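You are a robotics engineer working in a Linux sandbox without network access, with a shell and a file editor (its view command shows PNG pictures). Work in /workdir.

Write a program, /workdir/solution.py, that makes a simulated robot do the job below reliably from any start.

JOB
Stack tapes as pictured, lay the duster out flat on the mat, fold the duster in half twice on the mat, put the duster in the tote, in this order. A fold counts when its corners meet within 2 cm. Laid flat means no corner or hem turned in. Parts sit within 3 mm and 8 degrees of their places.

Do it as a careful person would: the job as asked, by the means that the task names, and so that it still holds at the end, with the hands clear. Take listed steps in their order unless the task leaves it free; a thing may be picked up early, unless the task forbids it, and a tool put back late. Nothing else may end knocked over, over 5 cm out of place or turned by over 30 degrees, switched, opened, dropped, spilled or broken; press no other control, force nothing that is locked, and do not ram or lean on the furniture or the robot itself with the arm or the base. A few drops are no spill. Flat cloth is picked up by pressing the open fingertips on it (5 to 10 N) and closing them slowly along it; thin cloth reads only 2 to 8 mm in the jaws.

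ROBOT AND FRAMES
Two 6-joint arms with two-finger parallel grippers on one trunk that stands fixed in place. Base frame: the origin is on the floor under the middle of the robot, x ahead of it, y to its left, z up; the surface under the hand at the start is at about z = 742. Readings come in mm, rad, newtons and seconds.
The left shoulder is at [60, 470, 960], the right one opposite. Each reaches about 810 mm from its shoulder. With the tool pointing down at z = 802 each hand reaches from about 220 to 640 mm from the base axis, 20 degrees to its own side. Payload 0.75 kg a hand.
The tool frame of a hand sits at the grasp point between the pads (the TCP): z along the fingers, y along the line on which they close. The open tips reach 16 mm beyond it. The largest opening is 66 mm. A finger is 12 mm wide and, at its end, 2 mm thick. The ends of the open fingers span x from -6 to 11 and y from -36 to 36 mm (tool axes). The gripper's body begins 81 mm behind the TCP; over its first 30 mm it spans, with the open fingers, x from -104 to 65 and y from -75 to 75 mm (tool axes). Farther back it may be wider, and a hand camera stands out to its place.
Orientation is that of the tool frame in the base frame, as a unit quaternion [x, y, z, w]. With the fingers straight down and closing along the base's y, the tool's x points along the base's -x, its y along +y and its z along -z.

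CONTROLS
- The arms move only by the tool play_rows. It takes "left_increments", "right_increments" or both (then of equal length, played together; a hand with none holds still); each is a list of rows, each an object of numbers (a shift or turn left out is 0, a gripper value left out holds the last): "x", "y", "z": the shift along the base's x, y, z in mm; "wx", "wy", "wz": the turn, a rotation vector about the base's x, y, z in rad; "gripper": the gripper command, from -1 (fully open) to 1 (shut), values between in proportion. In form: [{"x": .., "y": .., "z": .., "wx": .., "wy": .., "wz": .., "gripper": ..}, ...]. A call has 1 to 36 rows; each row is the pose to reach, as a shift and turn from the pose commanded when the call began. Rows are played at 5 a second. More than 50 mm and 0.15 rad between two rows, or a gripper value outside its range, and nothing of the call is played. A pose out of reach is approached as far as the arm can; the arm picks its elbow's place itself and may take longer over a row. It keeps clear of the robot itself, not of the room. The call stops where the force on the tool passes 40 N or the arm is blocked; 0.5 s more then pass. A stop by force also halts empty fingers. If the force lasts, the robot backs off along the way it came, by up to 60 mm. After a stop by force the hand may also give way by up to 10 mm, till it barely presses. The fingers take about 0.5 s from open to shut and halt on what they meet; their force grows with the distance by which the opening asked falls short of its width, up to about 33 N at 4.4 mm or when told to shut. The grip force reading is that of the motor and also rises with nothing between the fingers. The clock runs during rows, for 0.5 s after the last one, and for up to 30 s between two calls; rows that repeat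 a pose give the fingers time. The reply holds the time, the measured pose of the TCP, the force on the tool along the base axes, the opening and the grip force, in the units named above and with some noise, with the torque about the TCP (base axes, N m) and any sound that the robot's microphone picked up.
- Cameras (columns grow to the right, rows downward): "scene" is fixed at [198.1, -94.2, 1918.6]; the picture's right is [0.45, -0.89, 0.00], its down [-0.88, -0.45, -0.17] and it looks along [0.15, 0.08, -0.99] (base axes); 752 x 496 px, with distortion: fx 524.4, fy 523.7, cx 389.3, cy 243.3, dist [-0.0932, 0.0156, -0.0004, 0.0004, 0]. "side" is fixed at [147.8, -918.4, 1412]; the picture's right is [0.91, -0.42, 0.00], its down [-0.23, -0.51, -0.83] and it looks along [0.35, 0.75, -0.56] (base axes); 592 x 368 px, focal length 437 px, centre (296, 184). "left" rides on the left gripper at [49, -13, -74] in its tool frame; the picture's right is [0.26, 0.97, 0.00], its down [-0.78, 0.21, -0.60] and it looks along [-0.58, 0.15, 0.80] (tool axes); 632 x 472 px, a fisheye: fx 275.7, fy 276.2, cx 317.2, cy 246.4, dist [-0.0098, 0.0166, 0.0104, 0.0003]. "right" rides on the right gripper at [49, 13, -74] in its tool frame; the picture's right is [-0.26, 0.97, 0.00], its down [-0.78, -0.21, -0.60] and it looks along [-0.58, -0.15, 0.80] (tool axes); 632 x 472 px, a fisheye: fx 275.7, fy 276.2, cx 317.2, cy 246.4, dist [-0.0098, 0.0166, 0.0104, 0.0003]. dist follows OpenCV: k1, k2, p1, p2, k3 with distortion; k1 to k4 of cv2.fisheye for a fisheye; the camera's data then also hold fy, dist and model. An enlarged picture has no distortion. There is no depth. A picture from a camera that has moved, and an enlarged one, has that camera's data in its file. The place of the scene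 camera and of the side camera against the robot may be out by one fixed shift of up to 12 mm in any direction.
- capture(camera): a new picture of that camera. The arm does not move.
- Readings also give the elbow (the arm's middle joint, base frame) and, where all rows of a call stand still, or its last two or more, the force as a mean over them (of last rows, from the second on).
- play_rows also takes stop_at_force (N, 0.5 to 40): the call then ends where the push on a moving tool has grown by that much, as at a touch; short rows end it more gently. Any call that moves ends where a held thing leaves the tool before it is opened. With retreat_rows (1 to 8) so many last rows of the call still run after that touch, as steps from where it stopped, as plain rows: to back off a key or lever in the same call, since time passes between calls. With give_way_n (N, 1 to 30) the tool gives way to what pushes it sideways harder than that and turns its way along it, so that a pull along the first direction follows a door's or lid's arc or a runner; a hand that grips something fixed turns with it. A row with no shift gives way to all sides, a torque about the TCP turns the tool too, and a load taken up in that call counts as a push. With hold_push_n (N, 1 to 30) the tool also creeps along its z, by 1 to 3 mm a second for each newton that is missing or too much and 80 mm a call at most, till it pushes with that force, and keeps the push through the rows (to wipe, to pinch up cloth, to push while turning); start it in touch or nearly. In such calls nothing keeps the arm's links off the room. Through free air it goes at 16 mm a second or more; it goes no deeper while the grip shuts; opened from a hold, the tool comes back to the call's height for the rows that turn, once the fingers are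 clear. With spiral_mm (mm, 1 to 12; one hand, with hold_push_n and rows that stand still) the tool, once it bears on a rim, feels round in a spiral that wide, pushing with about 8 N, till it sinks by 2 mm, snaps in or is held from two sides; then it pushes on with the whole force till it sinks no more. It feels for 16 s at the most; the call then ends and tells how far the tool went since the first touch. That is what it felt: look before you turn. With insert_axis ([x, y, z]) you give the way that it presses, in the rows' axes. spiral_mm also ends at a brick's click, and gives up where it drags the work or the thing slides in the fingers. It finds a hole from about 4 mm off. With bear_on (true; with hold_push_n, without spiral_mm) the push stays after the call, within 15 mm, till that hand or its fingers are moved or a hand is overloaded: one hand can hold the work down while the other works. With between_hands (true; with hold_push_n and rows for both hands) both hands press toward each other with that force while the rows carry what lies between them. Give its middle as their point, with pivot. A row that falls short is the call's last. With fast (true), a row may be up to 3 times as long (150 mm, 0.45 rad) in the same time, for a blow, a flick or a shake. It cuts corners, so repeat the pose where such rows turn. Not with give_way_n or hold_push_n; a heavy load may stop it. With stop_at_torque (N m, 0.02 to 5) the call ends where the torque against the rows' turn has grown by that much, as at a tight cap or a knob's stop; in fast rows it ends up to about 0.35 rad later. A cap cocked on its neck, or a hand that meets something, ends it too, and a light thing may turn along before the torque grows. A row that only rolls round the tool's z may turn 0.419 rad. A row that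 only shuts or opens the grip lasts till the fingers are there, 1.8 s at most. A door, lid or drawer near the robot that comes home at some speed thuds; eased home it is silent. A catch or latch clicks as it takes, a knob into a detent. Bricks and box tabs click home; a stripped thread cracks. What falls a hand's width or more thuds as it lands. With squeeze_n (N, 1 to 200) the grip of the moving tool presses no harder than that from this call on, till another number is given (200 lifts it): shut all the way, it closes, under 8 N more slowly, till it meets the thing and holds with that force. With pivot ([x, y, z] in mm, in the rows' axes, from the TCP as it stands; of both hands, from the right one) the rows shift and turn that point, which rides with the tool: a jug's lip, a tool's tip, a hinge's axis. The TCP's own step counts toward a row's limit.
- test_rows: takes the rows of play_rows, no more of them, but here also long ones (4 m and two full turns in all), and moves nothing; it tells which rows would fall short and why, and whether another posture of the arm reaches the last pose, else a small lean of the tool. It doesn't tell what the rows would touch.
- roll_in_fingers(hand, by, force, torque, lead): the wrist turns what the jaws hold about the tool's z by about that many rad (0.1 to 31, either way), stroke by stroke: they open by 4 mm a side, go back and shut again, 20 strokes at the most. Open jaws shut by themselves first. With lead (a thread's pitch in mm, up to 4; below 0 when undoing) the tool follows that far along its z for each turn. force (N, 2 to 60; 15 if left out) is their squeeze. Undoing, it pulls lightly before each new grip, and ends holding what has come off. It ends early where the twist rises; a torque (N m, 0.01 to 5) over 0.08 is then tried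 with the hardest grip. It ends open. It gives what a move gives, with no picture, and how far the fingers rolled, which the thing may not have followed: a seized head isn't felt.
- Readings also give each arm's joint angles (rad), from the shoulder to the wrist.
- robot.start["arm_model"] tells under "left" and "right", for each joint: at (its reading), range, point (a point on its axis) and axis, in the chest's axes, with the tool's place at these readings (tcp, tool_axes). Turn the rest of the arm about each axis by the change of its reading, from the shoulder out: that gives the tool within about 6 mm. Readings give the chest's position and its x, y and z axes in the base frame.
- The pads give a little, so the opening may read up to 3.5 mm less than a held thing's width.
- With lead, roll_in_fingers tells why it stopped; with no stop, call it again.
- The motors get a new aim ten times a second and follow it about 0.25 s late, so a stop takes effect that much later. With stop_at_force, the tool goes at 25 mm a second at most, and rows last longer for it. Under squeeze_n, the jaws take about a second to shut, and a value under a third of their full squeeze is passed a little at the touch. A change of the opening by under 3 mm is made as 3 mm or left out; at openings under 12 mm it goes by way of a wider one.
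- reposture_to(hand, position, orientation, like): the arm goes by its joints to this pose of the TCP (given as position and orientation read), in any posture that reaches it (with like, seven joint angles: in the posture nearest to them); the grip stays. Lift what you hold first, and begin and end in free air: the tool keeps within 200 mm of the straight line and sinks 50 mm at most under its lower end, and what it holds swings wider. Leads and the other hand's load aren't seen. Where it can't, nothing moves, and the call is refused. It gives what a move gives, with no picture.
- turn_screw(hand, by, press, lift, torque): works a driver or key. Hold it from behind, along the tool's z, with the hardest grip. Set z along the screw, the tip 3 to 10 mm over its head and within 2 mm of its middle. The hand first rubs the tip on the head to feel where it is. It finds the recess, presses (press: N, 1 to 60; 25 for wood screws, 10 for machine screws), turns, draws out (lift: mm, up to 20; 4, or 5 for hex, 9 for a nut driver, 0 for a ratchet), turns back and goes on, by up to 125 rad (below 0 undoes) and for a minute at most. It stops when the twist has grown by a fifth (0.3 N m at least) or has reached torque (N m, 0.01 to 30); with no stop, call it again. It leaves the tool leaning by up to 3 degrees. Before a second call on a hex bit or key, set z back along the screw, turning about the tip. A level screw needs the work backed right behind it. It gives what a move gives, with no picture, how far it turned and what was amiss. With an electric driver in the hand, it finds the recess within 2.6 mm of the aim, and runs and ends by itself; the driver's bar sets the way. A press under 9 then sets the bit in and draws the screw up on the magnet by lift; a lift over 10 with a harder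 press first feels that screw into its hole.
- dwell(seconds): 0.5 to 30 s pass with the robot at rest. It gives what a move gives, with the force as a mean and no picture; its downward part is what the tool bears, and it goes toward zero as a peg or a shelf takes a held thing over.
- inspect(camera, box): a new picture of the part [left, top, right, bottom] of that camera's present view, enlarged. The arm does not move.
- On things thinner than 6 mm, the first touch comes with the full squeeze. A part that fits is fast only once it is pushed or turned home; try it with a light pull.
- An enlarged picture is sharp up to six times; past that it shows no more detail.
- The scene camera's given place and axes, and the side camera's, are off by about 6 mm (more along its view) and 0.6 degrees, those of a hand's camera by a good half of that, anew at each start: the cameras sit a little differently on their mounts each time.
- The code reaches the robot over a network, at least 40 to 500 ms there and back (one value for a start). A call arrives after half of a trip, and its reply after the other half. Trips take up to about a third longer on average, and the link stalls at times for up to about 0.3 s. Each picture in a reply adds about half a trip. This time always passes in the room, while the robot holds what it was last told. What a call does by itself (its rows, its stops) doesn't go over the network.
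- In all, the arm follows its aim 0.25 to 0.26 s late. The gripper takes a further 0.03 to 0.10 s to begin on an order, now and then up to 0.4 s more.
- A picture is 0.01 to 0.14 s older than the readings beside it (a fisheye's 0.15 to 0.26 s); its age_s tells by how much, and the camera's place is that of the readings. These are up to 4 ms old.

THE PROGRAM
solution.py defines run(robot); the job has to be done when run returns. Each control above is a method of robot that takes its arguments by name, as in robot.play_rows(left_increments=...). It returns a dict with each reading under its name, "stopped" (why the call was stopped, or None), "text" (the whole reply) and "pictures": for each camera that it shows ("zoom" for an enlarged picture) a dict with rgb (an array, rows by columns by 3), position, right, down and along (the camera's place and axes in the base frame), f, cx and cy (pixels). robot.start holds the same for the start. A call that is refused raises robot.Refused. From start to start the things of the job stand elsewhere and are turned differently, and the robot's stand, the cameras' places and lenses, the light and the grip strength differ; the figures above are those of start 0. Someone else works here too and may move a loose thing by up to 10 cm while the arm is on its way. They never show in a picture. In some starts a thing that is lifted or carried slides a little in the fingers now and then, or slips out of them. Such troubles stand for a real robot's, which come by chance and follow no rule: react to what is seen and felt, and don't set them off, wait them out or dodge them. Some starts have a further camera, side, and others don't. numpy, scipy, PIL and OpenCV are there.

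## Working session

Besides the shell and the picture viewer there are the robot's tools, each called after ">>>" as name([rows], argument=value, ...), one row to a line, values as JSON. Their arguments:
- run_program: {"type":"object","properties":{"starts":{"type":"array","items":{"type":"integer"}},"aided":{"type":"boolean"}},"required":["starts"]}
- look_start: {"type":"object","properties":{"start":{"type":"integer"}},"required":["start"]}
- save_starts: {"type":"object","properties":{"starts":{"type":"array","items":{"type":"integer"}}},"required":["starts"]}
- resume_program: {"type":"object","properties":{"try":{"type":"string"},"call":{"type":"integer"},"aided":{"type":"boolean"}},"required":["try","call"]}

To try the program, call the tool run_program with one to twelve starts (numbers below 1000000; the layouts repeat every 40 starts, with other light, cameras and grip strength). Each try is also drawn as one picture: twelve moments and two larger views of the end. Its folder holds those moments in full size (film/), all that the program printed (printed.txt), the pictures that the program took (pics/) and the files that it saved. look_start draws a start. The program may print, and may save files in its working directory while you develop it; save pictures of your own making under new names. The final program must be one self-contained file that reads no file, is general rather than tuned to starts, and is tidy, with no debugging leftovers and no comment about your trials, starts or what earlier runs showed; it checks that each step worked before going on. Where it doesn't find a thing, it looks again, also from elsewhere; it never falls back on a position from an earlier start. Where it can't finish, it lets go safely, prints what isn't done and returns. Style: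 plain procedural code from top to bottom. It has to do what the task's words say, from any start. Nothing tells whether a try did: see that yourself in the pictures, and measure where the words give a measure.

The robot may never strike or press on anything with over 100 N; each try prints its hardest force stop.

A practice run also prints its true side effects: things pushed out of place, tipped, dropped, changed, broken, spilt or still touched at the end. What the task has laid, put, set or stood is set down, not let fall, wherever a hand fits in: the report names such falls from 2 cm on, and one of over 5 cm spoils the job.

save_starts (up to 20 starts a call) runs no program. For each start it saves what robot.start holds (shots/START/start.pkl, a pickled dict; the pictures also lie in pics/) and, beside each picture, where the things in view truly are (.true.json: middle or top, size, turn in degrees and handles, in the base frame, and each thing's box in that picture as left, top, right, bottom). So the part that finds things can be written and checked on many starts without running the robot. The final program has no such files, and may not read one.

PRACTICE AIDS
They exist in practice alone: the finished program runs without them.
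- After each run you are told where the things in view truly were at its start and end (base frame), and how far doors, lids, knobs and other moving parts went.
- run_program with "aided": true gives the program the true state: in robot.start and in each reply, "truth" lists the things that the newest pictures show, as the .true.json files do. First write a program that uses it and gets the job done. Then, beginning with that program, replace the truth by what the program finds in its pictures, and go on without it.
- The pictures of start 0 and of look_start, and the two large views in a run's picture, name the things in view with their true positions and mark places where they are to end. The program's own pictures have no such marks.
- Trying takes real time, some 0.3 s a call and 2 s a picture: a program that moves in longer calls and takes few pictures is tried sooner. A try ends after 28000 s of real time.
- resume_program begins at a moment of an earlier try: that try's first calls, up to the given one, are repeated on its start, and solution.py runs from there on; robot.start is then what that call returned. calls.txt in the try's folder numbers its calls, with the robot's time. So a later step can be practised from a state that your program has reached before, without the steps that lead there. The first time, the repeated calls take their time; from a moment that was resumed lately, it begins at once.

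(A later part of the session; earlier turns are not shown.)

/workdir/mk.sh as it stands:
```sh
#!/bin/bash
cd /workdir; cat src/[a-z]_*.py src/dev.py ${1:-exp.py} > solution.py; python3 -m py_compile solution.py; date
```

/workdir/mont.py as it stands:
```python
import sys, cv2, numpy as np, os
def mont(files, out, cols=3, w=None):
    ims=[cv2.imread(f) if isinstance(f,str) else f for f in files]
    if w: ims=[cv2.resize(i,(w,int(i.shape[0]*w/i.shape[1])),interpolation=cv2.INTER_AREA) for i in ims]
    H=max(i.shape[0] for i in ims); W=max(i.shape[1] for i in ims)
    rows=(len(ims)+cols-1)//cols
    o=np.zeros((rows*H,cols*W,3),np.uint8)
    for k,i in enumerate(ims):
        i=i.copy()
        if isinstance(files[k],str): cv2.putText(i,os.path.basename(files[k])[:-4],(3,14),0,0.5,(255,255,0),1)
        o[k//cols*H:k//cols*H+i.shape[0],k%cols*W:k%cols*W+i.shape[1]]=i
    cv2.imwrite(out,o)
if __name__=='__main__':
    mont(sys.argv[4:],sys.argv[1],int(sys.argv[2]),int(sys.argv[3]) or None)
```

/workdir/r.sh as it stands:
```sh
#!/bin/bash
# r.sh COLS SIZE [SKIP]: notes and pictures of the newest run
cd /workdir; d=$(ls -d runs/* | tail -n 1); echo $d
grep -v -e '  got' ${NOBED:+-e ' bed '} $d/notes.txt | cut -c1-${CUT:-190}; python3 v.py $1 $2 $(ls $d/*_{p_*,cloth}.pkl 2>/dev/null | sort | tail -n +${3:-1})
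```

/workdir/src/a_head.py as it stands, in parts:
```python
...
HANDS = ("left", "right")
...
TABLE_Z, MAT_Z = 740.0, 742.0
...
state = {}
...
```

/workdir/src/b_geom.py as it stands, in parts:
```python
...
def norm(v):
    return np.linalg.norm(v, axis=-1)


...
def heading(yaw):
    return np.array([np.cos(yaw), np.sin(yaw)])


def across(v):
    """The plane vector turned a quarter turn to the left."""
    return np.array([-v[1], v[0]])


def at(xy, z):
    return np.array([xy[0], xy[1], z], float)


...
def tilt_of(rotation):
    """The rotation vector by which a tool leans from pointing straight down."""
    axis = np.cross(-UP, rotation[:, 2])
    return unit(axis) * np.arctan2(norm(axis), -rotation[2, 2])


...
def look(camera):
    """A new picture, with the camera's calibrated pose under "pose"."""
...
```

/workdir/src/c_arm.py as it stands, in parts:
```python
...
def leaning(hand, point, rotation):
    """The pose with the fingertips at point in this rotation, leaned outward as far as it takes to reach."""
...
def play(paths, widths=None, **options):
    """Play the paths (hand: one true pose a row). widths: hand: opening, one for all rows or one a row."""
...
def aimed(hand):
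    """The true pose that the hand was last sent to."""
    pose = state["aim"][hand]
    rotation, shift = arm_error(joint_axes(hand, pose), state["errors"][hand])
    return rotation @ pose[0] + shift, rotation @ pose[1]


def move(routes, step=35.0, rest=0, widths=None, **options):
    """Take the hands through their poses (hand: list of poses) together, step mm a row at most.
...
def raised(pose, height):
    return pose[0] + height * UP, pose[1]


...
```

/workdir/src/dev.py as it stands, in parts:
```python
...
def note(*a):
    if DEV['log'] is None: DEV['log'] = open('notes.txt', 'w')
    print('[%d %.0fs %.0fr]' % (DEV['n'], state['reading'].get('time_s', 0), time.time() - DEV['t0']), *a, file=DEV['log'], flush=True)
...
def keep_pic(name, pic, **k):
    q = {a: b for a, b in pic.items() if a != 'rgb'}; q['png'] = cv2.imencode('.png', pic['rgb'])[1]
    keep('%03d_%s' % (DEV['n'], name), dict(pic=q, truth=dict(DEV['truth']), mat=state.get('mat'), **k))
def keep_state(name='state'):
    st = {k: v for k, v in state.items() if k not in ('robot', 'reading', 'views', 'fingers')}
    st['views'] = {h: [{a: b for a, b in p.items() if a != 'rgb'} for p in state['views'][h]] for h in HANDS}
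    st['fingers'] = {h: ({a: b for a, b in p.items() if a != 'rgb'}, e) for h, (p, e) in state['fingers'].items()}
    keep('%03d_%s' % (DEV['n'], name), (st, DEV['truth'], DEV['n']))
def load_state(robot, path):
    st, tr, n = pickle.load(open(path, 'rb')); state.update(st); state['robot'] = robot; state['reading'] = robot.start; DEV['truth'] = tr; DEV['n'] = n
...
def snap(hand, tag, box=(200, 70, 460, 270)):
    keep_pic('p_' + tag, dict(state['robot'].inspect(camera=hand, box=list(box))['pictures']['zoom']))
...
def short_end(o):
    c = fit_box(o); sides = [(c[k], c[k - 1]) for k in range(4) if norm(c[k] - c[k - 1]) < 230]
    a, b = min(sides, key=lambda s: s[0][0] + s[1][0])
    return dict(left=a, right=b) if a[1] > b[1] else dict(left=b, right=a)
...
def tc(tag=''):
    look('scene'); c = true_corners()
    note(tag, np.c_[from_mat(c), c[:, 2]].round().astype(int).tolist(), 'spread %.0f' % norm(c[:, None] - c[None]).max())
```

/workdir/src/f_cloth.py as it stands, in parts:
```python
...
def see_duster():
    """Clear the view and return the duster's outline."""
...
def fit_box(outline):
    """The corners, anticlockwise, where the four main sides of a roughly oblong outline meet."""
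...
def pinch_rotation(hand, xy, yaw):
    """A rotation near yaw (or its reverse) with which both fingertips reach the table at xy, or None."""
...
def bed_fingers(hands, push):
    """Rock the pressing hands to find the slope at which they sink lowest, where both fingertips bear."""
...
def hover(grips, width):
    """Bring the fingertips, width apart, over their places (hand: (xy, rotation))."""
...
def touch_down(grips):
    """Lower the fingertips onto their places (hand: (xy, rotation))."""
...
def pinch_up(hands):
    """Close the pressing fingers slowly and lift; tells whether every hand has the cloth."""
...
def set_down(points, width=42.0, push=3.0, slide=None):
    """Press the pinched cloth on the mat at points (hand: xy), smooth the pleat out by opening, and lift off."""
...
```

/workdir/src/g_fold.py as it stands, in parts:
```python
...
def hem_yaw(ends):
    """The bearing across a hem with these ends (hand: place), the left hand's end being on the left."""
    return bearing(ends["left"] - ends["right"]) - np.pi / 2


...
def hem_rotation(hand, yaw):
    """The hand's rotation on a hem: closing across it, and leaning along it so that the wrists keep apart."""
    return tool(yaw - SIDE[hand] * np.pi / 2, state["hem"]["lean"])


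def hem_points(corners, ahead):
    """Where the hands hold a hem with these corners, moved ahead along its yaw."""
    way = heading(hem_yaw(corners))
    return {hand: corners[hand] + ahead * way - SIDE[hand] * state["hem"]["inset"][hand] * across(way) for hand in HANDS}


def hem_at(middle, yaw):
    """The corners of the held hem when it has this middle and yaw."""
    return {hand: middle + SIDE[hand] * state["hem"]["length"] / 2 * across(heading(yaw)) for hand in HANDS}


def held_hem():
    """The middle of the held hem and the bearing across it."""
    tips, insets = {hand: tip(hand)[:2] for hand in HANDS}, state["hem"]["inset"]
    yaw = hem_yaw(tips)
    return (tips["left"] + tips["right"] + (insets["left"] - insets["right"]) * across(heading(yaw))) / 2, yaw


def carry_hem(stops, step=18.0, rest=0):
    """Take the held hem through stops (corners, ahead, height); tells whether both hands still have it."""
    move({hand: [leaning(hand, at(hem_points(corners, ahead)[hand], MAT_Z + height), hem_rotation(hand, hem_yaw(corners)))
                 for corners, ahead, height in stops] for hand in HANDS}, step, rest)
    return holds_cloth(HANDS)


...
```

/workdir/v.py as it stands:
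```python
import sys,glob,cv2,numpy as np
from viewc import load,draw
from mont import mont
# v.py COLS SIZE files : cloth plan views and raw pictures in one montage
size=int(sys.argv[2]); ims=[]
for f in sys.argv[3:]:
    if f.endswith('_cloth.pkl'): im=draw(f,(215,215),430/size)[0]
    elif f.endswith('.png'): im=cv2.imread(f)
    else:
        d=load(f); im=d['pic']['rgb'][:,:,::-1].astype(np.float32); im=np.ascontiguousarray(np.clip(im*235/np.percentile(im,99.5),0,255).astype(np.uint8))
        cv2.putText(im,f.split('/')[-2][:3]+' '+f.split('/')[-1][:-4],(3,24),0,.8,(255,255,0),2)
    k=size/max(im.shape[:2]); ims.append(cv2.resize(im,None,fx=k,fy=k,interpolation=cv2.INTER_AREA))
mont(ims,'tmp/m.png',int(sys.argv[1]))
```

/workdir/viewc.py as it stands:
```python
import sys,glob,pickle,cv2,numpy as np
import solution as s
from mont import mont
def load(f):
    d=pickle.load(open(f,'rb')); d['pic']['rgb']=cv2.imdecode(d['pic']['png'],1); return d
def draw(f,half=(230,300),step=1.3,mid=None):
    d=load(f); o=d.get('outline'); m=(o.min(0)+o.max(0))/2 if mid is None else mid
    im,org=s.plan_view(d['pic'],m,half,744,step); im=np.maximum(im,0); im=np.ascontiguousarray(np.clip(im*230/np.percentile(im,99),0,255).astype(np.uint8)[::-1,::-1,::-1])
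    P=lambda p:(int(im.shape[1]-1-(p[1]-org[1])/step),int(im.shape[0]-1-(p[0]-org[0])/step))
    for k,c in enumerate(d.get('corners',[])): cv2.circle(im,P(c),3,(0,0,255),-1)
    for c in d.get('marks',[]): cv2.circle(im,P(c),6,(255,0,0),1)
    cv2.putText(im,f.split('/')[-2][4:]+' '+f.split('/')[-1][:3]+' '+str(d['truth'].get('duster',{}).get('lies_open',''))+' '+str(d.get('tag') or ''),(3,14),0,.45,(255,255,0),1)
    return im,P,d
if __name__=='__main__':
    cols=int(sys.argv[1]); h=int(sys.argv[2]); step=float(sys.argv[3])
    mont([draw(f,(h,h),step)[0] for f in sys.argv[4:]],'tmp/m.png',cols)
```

```bash
cd /workdir; ls runs/029_start0/*.pkl runs/030_start0/*.pkl runs/022_start0/*.pkl; python3 v.py 4 400 $(ls runs/030_start0/*_p_*.pkl runs/029_start0/*_p_*.pkl | head -16)
```

```text
runs/022_start0/248_cloth.pkl
runs/022_start0/248_state.pkl
runs/022_start0/260_p_left.pkl
runs/022_start0/261_held.pkl
runs/022_start0/261_p_right.pkl
runs/029_start0/278_cloth.pkl
runs/029_start0/278_state.pkl
runs/029_start0/289_bed.pkl
runs/029_start0/290_p_left46.pkl
runs/029_start0/291_p_right46.pkl
runs/029_start0/293_p_left34.pkl
runs/029_start0/294_p_right34.pkl
runs/029_start0/296_p_left24.pkl
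runs/029_start0/297_p_right24.pkl
runs/029_start0/299_p_left14.pkl
runs/029_start0/300_p_right14.pkl
runs/029_start0/302_p_left0.pkl
runs/029_start0/303_p_right0.pkl
runs/029_start0/305_p_leftup.pkl
runs/029_start0/306_p_rightup.pkl
runs/030_start0/293_p_leftup.pkl
runs/030_start0/294_p_rightup.pkl
runs/030_start0/295_held.pkl
runs/030_start0/297_p_drawnleft.pkl
runs/030_start0/298_p_drawnright.pkl
runs/030_start0/301_p_midleft.pkl
runs/030_start0/302_mid.pkl
runs/030_start0/302_p_midright.pkl
runs/030_start0/306_p_lowleft.pkl
runs/030_start0/307_low.pkl
runs/030_start0/307_p_lowright.pkl
runs/030_start0/312_cloth.pkl
runs/030_start0/312_state.pkl
```

View /workdir/tmp/m.png

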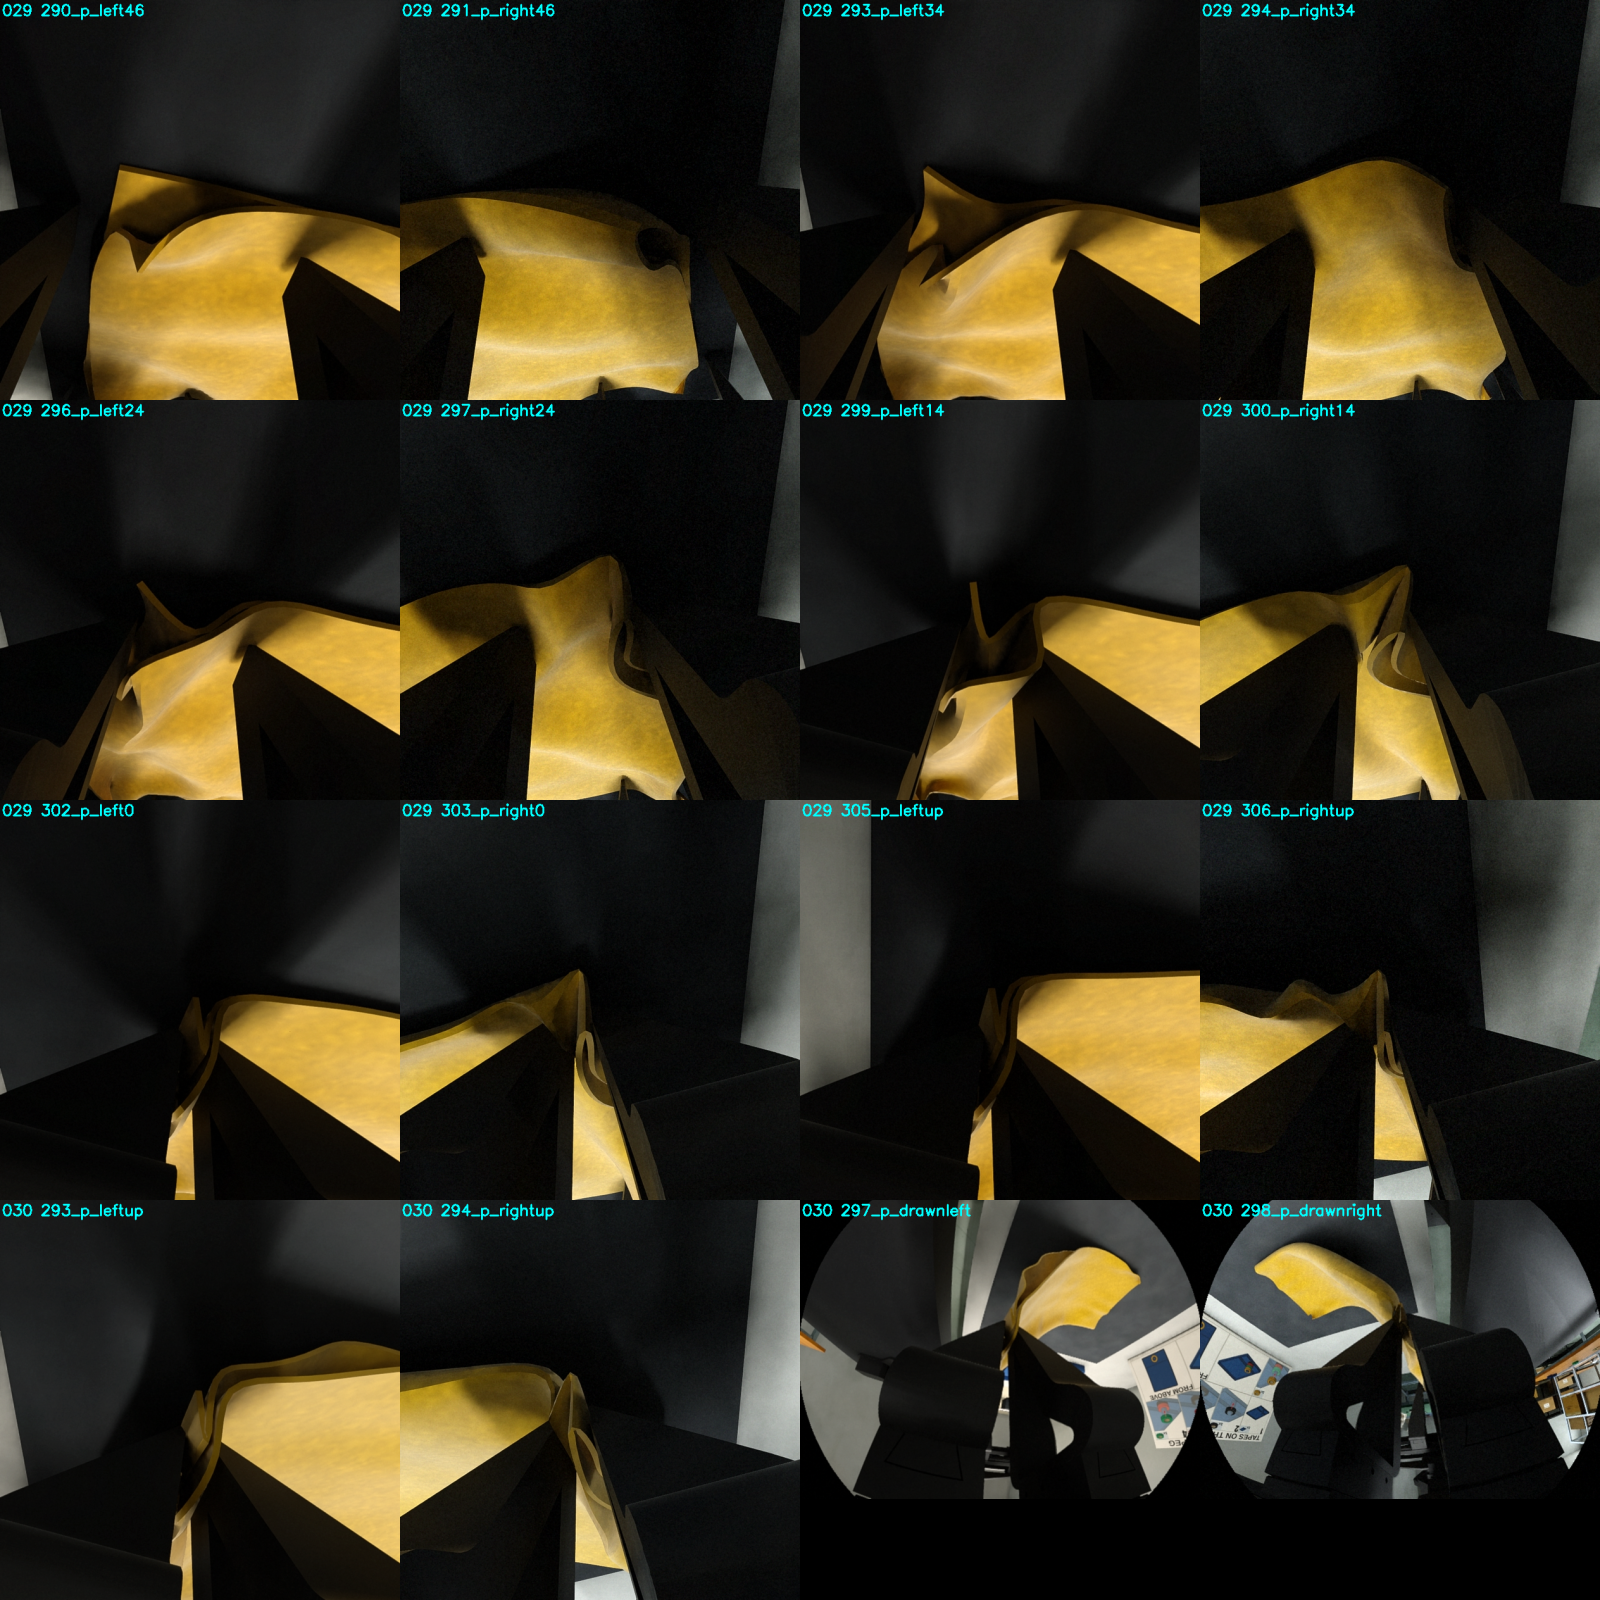

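```bash
cd /workdir; sed -n '270,280p' runs/035_start0/calls.txt | cut -c1-400; grep -v '  got' runs/035_start0/notes.txt | cut -c1-330 | sed -n '8,30p'
```

```text
270 436.7 s capture
271 438.5 s play_rows
272 439.7 s play_rows
273 440.9 s play_rows
274 441.0 s inspect
275 441.1 s inspect
276 448.4 s play_rows
277 450.2 s play_rows
278 456.6 s play_rows
279 456.7 s capture
280 456.9 s inspect
[263 419s 492r] corner right [ 2.8 -0.6]
[263 419s 492r] hold {'left': (15.6, 41.1), 'right': (14.3, 38.9)}
[264 422s 502r] shut left tip [284.4   2.8 744.3] lag [ 5.4 -0.4  0.5] [-0.4 -0.6 -0.2] F [1.84, -2.15, 8.41] w 10.4 gf 31.2
[264 422s 502r] shut right tip [ 290.6 -230.9  745.3] lag [5.8 0.5 0.4] [ 0.5 -0.2 -0.6] F [1.25, -1.3, 7.75] w 10.4 gf 31.6
[265 424s 507r] lifted left tip [274.8   7.9 770.5] lag [0. 0. 0.] [-0.  0. -0.] F [0.7, -3.9, -4.3] w 3.2 gf 8.5
[265 424s 507r] lifted right tip [ 282.2 -230.8  780.4] lag [0. 0. 0.] [-0.  0. -0.] F [-1.8, 1.1, -4.4] w 6.8 gf 20.4
[266 430s 521r] top left tip [ 295.  -147.8 1076.4] lag [ 4.3 -4.7  9.8] [ 2.3 -0.6  1.6] F [-2.13, 7.37, -1.78] w 3.2 gf 9.2
[266 430s 521r] top right tip [ 525.9 -162.  1068.2] lag [0.7 2.3 1.5] [ 0.3  2.1 -0.3] F [-7.33, -4.4, -2.73] w 2.5 gf 32.7
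[269 436s 539r] corner left [ 38.2 -17.7]
[270 436s 540r] corner right [ 47.3 -10.9]
[273 441s 551r] low [-0.8 -4.7  6.1] left tip [317.8 -81.1 763.1] lag [ 4.5 -0.9  6.1] [-0.6 -0.6  1.1] F [-1.2, 4.1, 12.8] w 3.2 gf 9.0
[274 441s 552r] low [-1.1  0.4 -3.5] right tip [541.9 -94.4 753.5] lag [-0.5 -1.  -3.5] [-0.5 -0.   0.6] F [-6.7, -8.5, -9.2] w 2.5 gf 32.8
[277 448s 572r] stopped: stopped in row 6 (right hand): the force on the tool passed its limit at 40 N (the readings are from after the stop); the commanded pose is now the measured one
[280 457s 578r] cloth open 0.44 0.45 [[149, 3, 745], [158, 12, 743], [-150, 32, 743], [-131, 30, 745]]
[280 457s 578r] flat? open 0.440 sides [316.3 142.4 305.9 147.4] gaps [15.2 10.2  3.8  0.7] stray 11.9 at [[-157.0, 152.0], [-144.0, 10.0], [161.0, 8.0], [159.0, 155.0]]
[282 462s 582r] corner left [ -0.5 -14.7]
[283 462s 583r] corner right [-2.1  8.4]
[286 465s 588r] near [-0.3 -3.7  5.6] left tip [278.9   3.3 747.6] lag [-0.4 -3.7  4.7] [-0.8 -0.5 -0.2] F [-1.2, 1.6, 4.0] w 43.9 gf 0.2
[286 465s 588r] near [1.3 2.9 6. ] right tip [286.3 -69.2 748. ] lag [1.2 2.7 5. ] [ 0.8 -0.4  0.1] F [-4.2, -7.3, 11.1] w 43.9 gf 0.0
[289 469s 597r] bed {'left': ([2.8, -2.1, 2.2], 746.58, 747.99), 'right': ([3.8, -3.1, -1.5], 749.59, 748.2)}
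[292 472s 604r] corner left [ 8.3 -6.2]
[293 472s 605r] corner right [2.3 2.4]
[293 472s 605r] hold {'left': (11.0, 10.9), 'right': (14.9, 33.6)}
```

```bash
cd /workdir; cat > exp.py <<'EOF'
@guarded
def run(robot):
    load_state(robot, '/workdir/runs/026_start0/275_state.pkl')
    o = see_duster(); tc('start')
    c = short_end(o); box = fit_box(o)
    way = heading(hem_yaw(c))
    mids = {h: c[h] + (np.sort((box - c[h]) @ way)[-2:].mean() / 2) * way for h in HANDS}
    state['hem'] = dict(inset=dict(left=14, right=14), lean=0.55, length=norm(mids['left'] - mids['right']) - 4)
    grips = {h: (xy, hem_rotation(h, hem_yaw(mids))) for h, xy in hem_points(mids, 0).items()}
    grips = {h: (xy, leaning(h, at(xy, MAT_Z), r)[1]) for h, (xy, r) in grips.items()}
    note({h: (xy, np.degrees(tilt_of(r))) for h, (xy, r) in grips.items()})
    hover(grips, 46); touch_down(grips); bed_fingers(HANDS, 8)
    keep_state('bed')
    b = (230, 110, 430, 260)
    for h in HANDS: snap(h, h + '46', b)
    ws = [40, 34, 28, 22]
    play({h: [aimed(h)] * 4 for h in HANDS}, {h: ws for h in HANDS})
    for h in HANDS: snap(h, h + '22', b)
    pinch_up(HANDS)
    for h in HANDS: snap(h, h + 'up', b)
    tc('up')
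    mid, yaw = held_hem()
    carry_hem([(hem_at(mid, yaw), 0, 110)], rest=2); tc('110')
    for h in HANDS: keep_pic('p_' + h, look(h))
    carry_hem([(hem_at(mid, yaw), 0, 185)], rest=2); tc('185')
    for h in HANDS: keep_pic('p_' + h, look(h))
    keep_state('hang')
EOF
./mk.sh
```

```text
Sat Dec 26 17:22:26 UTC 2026
```

>>> resume_program(try="026_start0", call=275, aided=true)

```text
start 0: the program ran to its end; ended at 477 s after 33 calls; force stops 0; side effects: duster is still touched; picture: runs/036_start0/film.png
truly, at the start (base frame, mm): black tape roll middle [372.0, 129.0, 749.0], turned 34.0 degrees; red tape roll middle [277.0, 145.0, 749.0], turned 92.0 degrees; green tape roll middle [330.0, 399.0, 749.0], turned 91.0 degrees; yellow tape roll middle [356.0, 279.0, 749.0], turned -162.0 degrees; duster middle [538.0, 201.0, 758.0], its own corners [[592.0, 240.0, 741.0], [631.0, 174.0, 754.0], [463.0, 193.0, 741.0], [465.0, 296.0, 741.0]], 26% lying open; mat top [418.0, -118.0, 742.0], turned -90.0 degrees; tote top [463.0, -453.0, 744.0], turned -90.0 degrees
truly, at the end (base frame, mm): black tape roll middle [303.0, -454.0, 753.0], turned -43.0 degrees; red tape roll middle [302.0, -454.0, 772.0], turned 24.0 degrees; green tape roll middle [303.0, -453.0, 791.0], turned -19.0 degrees; yellow tape roll middle [303.0, -452.0, 810.0], turned 106.0 degrees; duster middle [418.0, -117.0, 747.0], its own corners [[462.0, -269.0, 743.0], [485.0, -276.0, 743.0], [256.0, -62.0, 743.0], [267.0, -74.0, 747.0]], 49% lying open; mat top [418.0, -118.0, 742.0], turned -90.0 degrees; tote top [463.0, -453.0, 744.0], turned -90.0 degrees; tote middle [418.0, -453.0, 782.0], turned -90.0 degrees; tote leaflet middle [774.0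, -32.0, 873.0], turned -94.0 degrees
```

```bash
cd /workdir; ./r.sh 4 400 2
```

```text
runs/036_start0
[277 451s 2r] cloth open 0.48 0.49 [[61, -161, 743], [67, -158, 743], [-162, 56, 743], [-156, 55, 747]]
[278 451s 3r] start [[61, -161, 743], [67, -158, 743], [-162, 56, 743], [-156, 55, 747]] spread 313
[278 451s 3r] {'left': (array([467.9, -71.1]), array([-43.9,   7.8,   0. ])), 'right': (array([ 382.1, -164.6]), array([ 23.2, -21.3,   0. ]))}
[282 460s 12r] said: right hand out of reach, approached as far as the arm can: row 1 (row 1: the arm can't take that pose from this posture; short by 4.0 mm and 0.017 rad)
[282 461s 12r] near [ 3.2 -2.6 17. ] left tip [471.1 -73.7 759. ] lag [0. 0. 0.] [0. 0. 0.] F [-5.7, 6.6, 8.9] w 45.4 gf 0.0
[282 461s 12r] near [-2.   4.4 10.5] right tip [ 380.1 -160.2  752.5] lag [0. 0. 0.] [0. 0. 0.] F [-3.0, -2.2, 4.2] w 46.1 gf 0.1
[283 461s 15r] said: left hand out of reach, approached as far as the arm can: row 1 (row 1: joint 2 at its end (1 is at the shoulder); short by 1.0 mm and 0.052 rad)
[284 462s 18r] said: left hand out of reach, approached as far as the arm can: row 1 (row 1: joint 2 at its end (1 is at the shoulder); short by 4.0 mm and 0.122 rad)
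[285 463s 21r] said: left hand out of reach, approached as far as the arm can: row 1 (row 1: joint 2 at its end (1 is at the shoulder); short by 4.0 mm and 0.122 rad) | right hand out of rea
[285 464s 21r] bed {'left': ([22.4, 22.0, 4.0], 756.85, 756.7), 'right': ([2.7, -1.4, 3.9], 754.0, 756.54)}
[286 464s 23r] said: left hand out of reach, approached as far as the arm can: row 1 (row 1: joint 2 at its end (1 is at the shoulder); short by 4.0 mm and 0.122 rad) | right hand out of rea
[287 465s 26r] said: left hand out of reach, approached as far as the arm can: row 1 (row 1: joint 2 at its end (1 is at the shoulder); short by 4.0 mm and 0.14 rad)
[287 466s 26r] bed {'left': ([21.6, 21.0, 8.0], 756.44, 756.63), 'right': ([-1.1, -0.8, -0.1], 756.59, 756.74)}
[288 466s 28r] said: left hand out of reach, approached as far as the arm can: row 1 (row 1: joint 2 at its end (1 is at the shoulder); short by 4.0 mm and 0.14 rad)
[289 466s 30r] said: left hand out of reach, approached as far as the arm can: row 1 (row 1: joint 2 at its end (1 is at the shoulder); short by 4.0 mm and 0.14 rad)
[290 467s 32r] said: left hand out of reach, approached as far as the arm can: row 1 (row 1: joint 2 at its end (1 is at the shoulder); short by 4.0 mm and 0.14 rad)
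[296 472s 47r] shut left tip [464.5 -68.4 752.3] lag [-2.4  0.7 -3.5] [ 0.5  0.3 -0.5] F [-1.2, 1.8, 2.4] w 0.0 gf 25.8
[296 472s 47r] shut right tip [ 392.1 -151.7  756.1] lag [-3.3  3.5 -0.1] [-0.1 -0.4  0.7] F [-0.8, 0.4, 8.0] w 2.2 gf 32.9
[297 472s 50r] said: right hand out of reach, approached as far as the arm can: row 3 (row 3: the arm can't take that pose from this posture; short by 17.0 mm and 0.07 rad)
[297 474s 50r] lifted left tip [460.9 -65.2 764.3] lag [0. 0. 0.] [0. 0. 0.] F [10.0, -8.6, -5.8] w 0.0 gf 25.8
[297 474s 50r] lifted right tip [ 391.3 -156.   768.3] lag [0. 0. 0.] [0. 0. 0.] F [4.1, 2.6, -5.1] w 2.2 gf 32.5
[300 474s 54r] up [[44, -151, 743], [67, -158, 743], [-162, 56, 743], [-151, 44, 747]] spread 313
[301 474s 56r] said: right hand out of reach, approached as far as the arm can: row 1 (row 1: the arm can't take that pose from this posture; short by 19.0 mm and 0.052 rad)
[302 475s 57r] 110 [[44, -151, 743], [67, -158, 743], [-162, 56, 743], [-151, 44, 747]] spread 313
[305 475s 61r] said: right hand out of reach, approached as far as the arm can: row 1 (row 1: the arm can't take that pose from this posture; short by 19.0 mm and 0.052 rad)
[306 476s 63r] 185 [[44, -151, 743], [67, -158, 743], [-162, 56, 743], [-151, 44, 747]] spread 313
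```

View /workdir/tmp/m.png

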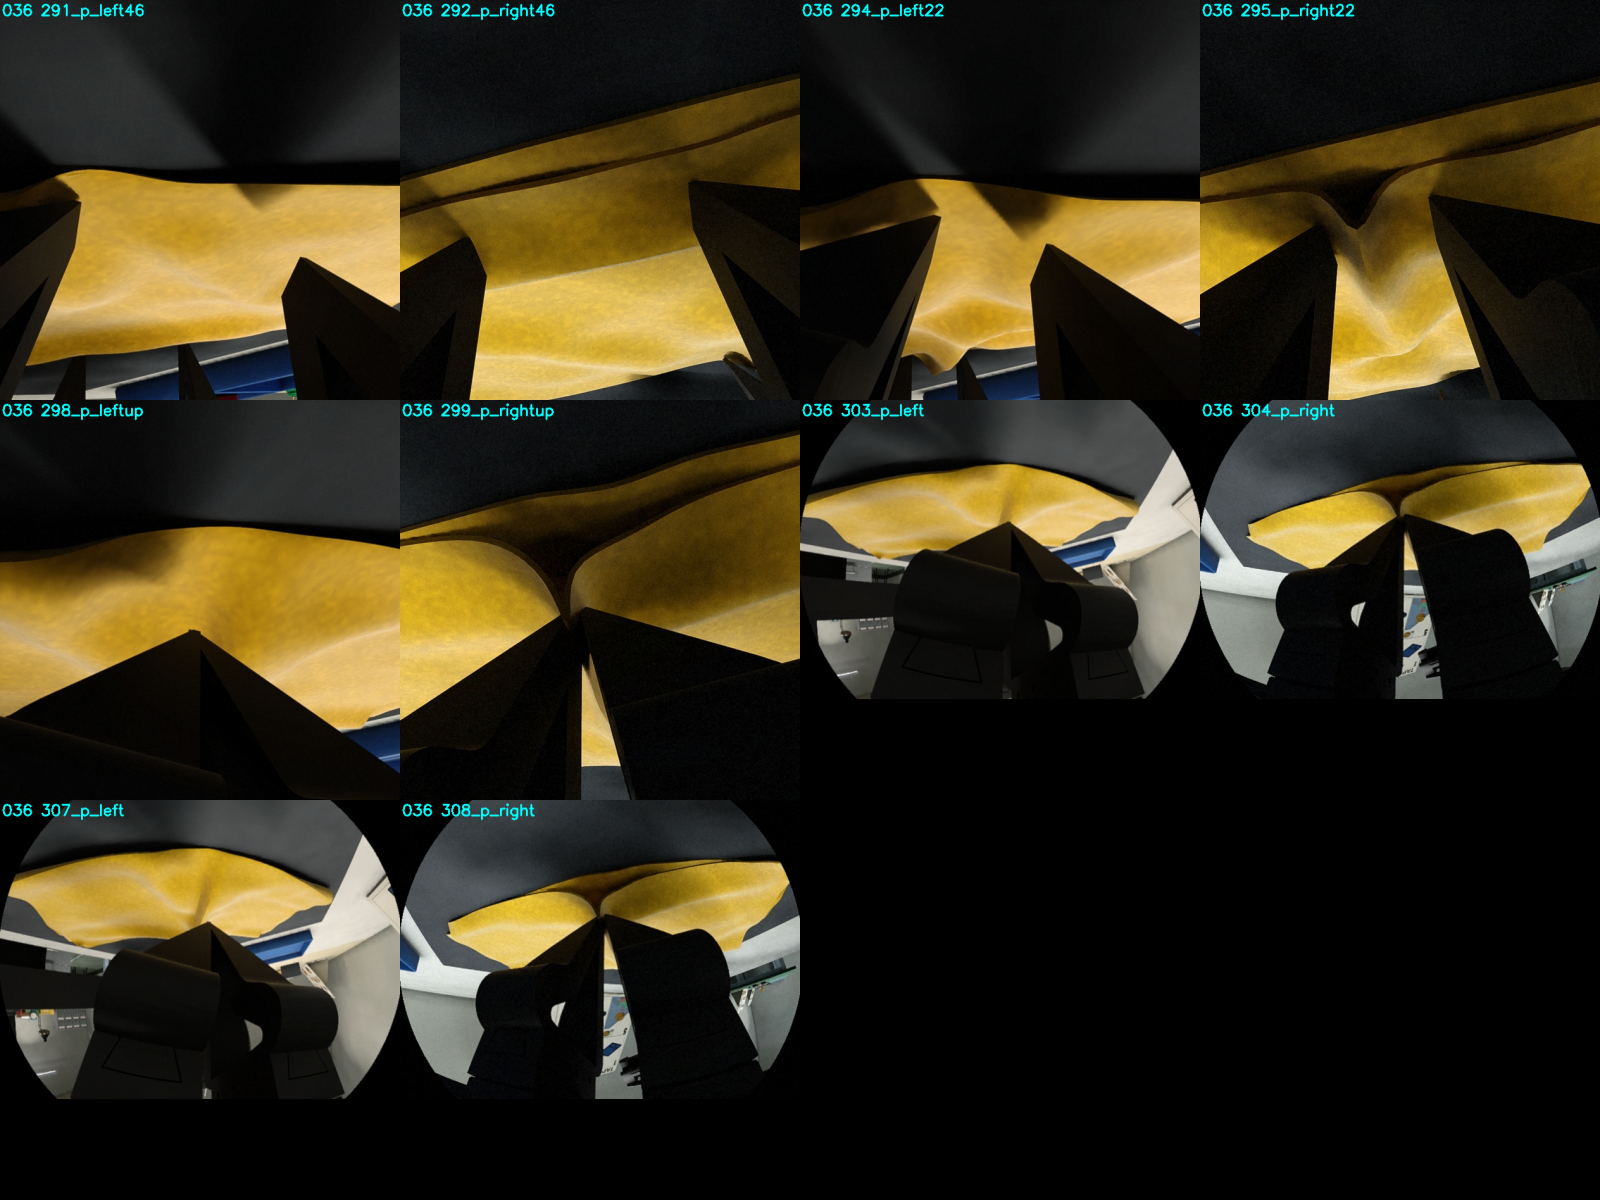

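```bash
cd /workdir; cat > exp.py <<'EOF'
@guarded
def run(robot):
    load_state(robot, '/workdir/runs/026_start0/275_state.pkl')
    o = see_duster(); tc('start')
    c = short_end(o); box = fit_box(o)
    way = heading(hem_yaw(c)); along = across(way)
    h = 'right'; b = (230, 110, 430, 260)
    for dist, W, push in ((158, 46, 8), (60, 64, 12), (250, 64, 5)):
        xy = c[h] + dist * way + 16 * along
        rot = pinch_rotation(h, xy, hem_yaw(c) + np.pi / 2)
        grips = {h: (xy, rot)}
        hover(grips, W); touch_down(grips); bed_fingers([h], push)
        ws = np.arange(W - 5, 20, -5)
        play({h: [aimed(h)] * len(ws)}, {h: ws})
        snap(h, h + '22', b)
        pinch_up([h]); snap(h, h + 'up', b)
        move({h: [raised(aimed(h), 30)]}, rest=1); keep_pic('p_' + h, look(h))
        tc('up')
        set_down({h: xy}, W)
        o = see_duster()
EOF
./mk.sh
```

```text
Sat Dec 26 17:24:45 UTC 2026
```

>>> resume_program(try="026_start0", call=275, aided=true)

```text
start 0: the program ran to its end; ended at 565 s after 75 calls; force stops 0; side effects: none; picture: runs/037_start0/film.png
truly, at the start (base frame, mm): black tape roll middle [372.0, 129.0, 749.0], turned 34.0 degrees; red tape roll middle [277.0, 145.0, 749.0], turned 92.0 degrees; green tape roll middle [330.0, 399.0, 749.0], turned 91.0 degrees; yellow tape roll middle [356.0, 279.0, 749.0], turned -162.0 degrees; duster middle [538.0, 201.0, 758.0], its own corners [[592.0, 240.0, 741.0], [631.0, 174.0, 754.0], [463.0, 193.0, 741.0], [465.0, 296.0, 741.0]], 26% lying open; mat top [418.0, -118.0, 742.0], turned -90.0 degrees; tote top [463.0, -453.0, 744.0], turned -90.0 degrees
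truly, at the end (base frame, mm): black tape roll middle [303.0, -454.0, 753.0], turned -43.0 degrees; red tape roll middle [302.0, -454.0, 772.0], turned 24.0 degrees; green tape roll middle [303.0, -453.0, 791.0], turned -19.0 degrees; yellow tape roll middle [303.0, -452.0, 810.0], turned 106.0 degrees; duster middle [415.0, -124.0, 747.0], its own corners [[449.0, -273.0, 743.0], [484.0, -276.0, 743.0], [256.0, -62.0, 745.0], [267.0, -94.0, 743.0]], 49% lying open; mat top [418.0, -118.0, 742.0], turned -90.0 degrees; tote top [463.0, -453.0, 744.0], turned -90.0 degrees; tote middle [418.0, -453.0, 782.0], turned -90.0 degrees; wire hank middle [295.0, -931.0, 753.0], turned 90.0 degrees
```

```bash
cd /workdir; ./r.sh 4 400 2
```

```text
runs/037_start0
[277 451s 3r] cloth open 0.48 0.49 [[61, -161, 743], [67, -158, 743], [-162, 56, 743], [-156, 55, 747]]
[278 451s 4r] start [[61, -161, 743], [67, -158, 743], [-162, 56, 743], [-156, 55, 747]] spread 313
[282 459s 10r] near [-0.6  1.1  4.4] right tip [ 384.4 -163.4  746.4] lag [-0.5  1.1  3.4] [0.  0.2 0. ] F [-7.9, -6.9, 10.9] w 46.1 gf 0.1
[285 463s 24r] bed {'right': ([3.4, -3.4, -0.2], 747.52, 747.4)}
[289 469s 40r] shut right tip [ 387.9 -158.9  746.7] lag [-0.7  1.1  0.1] [ 0.2 -0.1 -0.1] F [-0.46, -0.18, 5.85] w 2.2 gf 33.4
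[290 470s 44r] lifted right tip [ 382.8 -164.9  776. ] lag [0. 0. 0.] [-0.  0.  0.] F [-0.5, 1.2, -4.5] w 2.2 gf 33.3
[294 472s 51r] up [[24, -156, 743], [67, -158, 743], [-162, 56, 745], [-142, 13, 744]] spread 313
[297 476s 63r] set [0.  5.7] roll 0.3 right tip [ 385.  -158.8  747.9] lag [0. 0. 0.] [0. 0. 0.] F [2.57, 4.58, 7.39] w 2.2 gf 33.3
[302 485s 78r] cloth open 0.49 0.49 [[30, -160, 743], [67, -158, 743], [-162, 56, 745], [-143, 16, 743]]
[306 493s 86r] near [0.7 0.9 4.6] right tip [313.5 -97.4 746.6] lag [0.7 0.8 3.6] [ 0.4 -0.   0. ] F [-1.4, -4.0, 11.7] w 63.0 gf 1.4
[309 498s 96r] bed {'right': ([3.3, -3.1, 0.2], 748.26, 748.36)}
[313 509s 121r] shut right tip [315.1 -92.6 746.6] lag [-0.3  2.2 -0.1] [ 0.7 -0.4 -0.4] F [1.75, 2.98, 12.16] w 2.5 gf 5.8
[314 510s 124r] lifted right tip [ 309.3 -102.   772.1] lag [ 0. -0.  0.] [-0.  0.  0.] F [1.1, 2.4, -5.4] w 2.5 gf 5.7
[318 511s 130r] up [[31, -162, 743], [67, -158, 743], [-162, 56, 744], [-136, 5, 795]] spread 313
[321 516s 139r] set [0.2 2.4] roll 0.1 right tip [313.  -95.8 746.7] lag [0. 0. 0.] [0. 0. 0.] F [0.82, 1.79, 7.73] w 2.5 gf 5.3
[326 524s 151r] cloth open 0.49 0.5 [[31, -162, 743], [67, -158, 743], [-162, 56, 744], [-150, 23, 743]]
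[330 532s 157r] near [ 0.9 -0.7  4.4] right tip [ 453.7 -227.5  746.4] lag [ 0.8 -0.8  3.4] [ 0.  -0.5 -0. ] F [-3.2, -2.7, 11.1] w 63.7 gf 0.1
[333 536s 166r] bed {'right': ([3.8, -3.5, -0.5], 748.58, 747.84)}
[337 549s 200r] shut right tip [ 453.7 -224.5  746.4] lag [ 0.3  1.7 -0.4] [-0.2 -0.2  0.1] F [-3.22, -2.17, 6.29] w 3.2 gf 7.8
[338 550s 204r] lifted right tip [ 447.3 -227.9  775.7] lag [ 0.  0. -0.] [-0.  0. -0.] F [0.1, 1.3, -5.0] w 3.2 gf 7.4
[342 552s 209r] up [[14, -146, 794], [66, -158, 743], [-162, 56, 745], [-151, 24, 743]] spread 313
[345 556s 219r] set [3.3 2.5] roll -0.1 right tip [ 456.  -224.3  746.4] lag [0. 0. 0.] [0. 0. 0.] F [1.68, 0.85, 8.11] w 3.2 gf 7.6
[350 564s 232r] cloth open 0.48 0.49 [[31, -155, 743], [66, -158, 743], [-162, 56, 745], [-151, 24, 743]]
```

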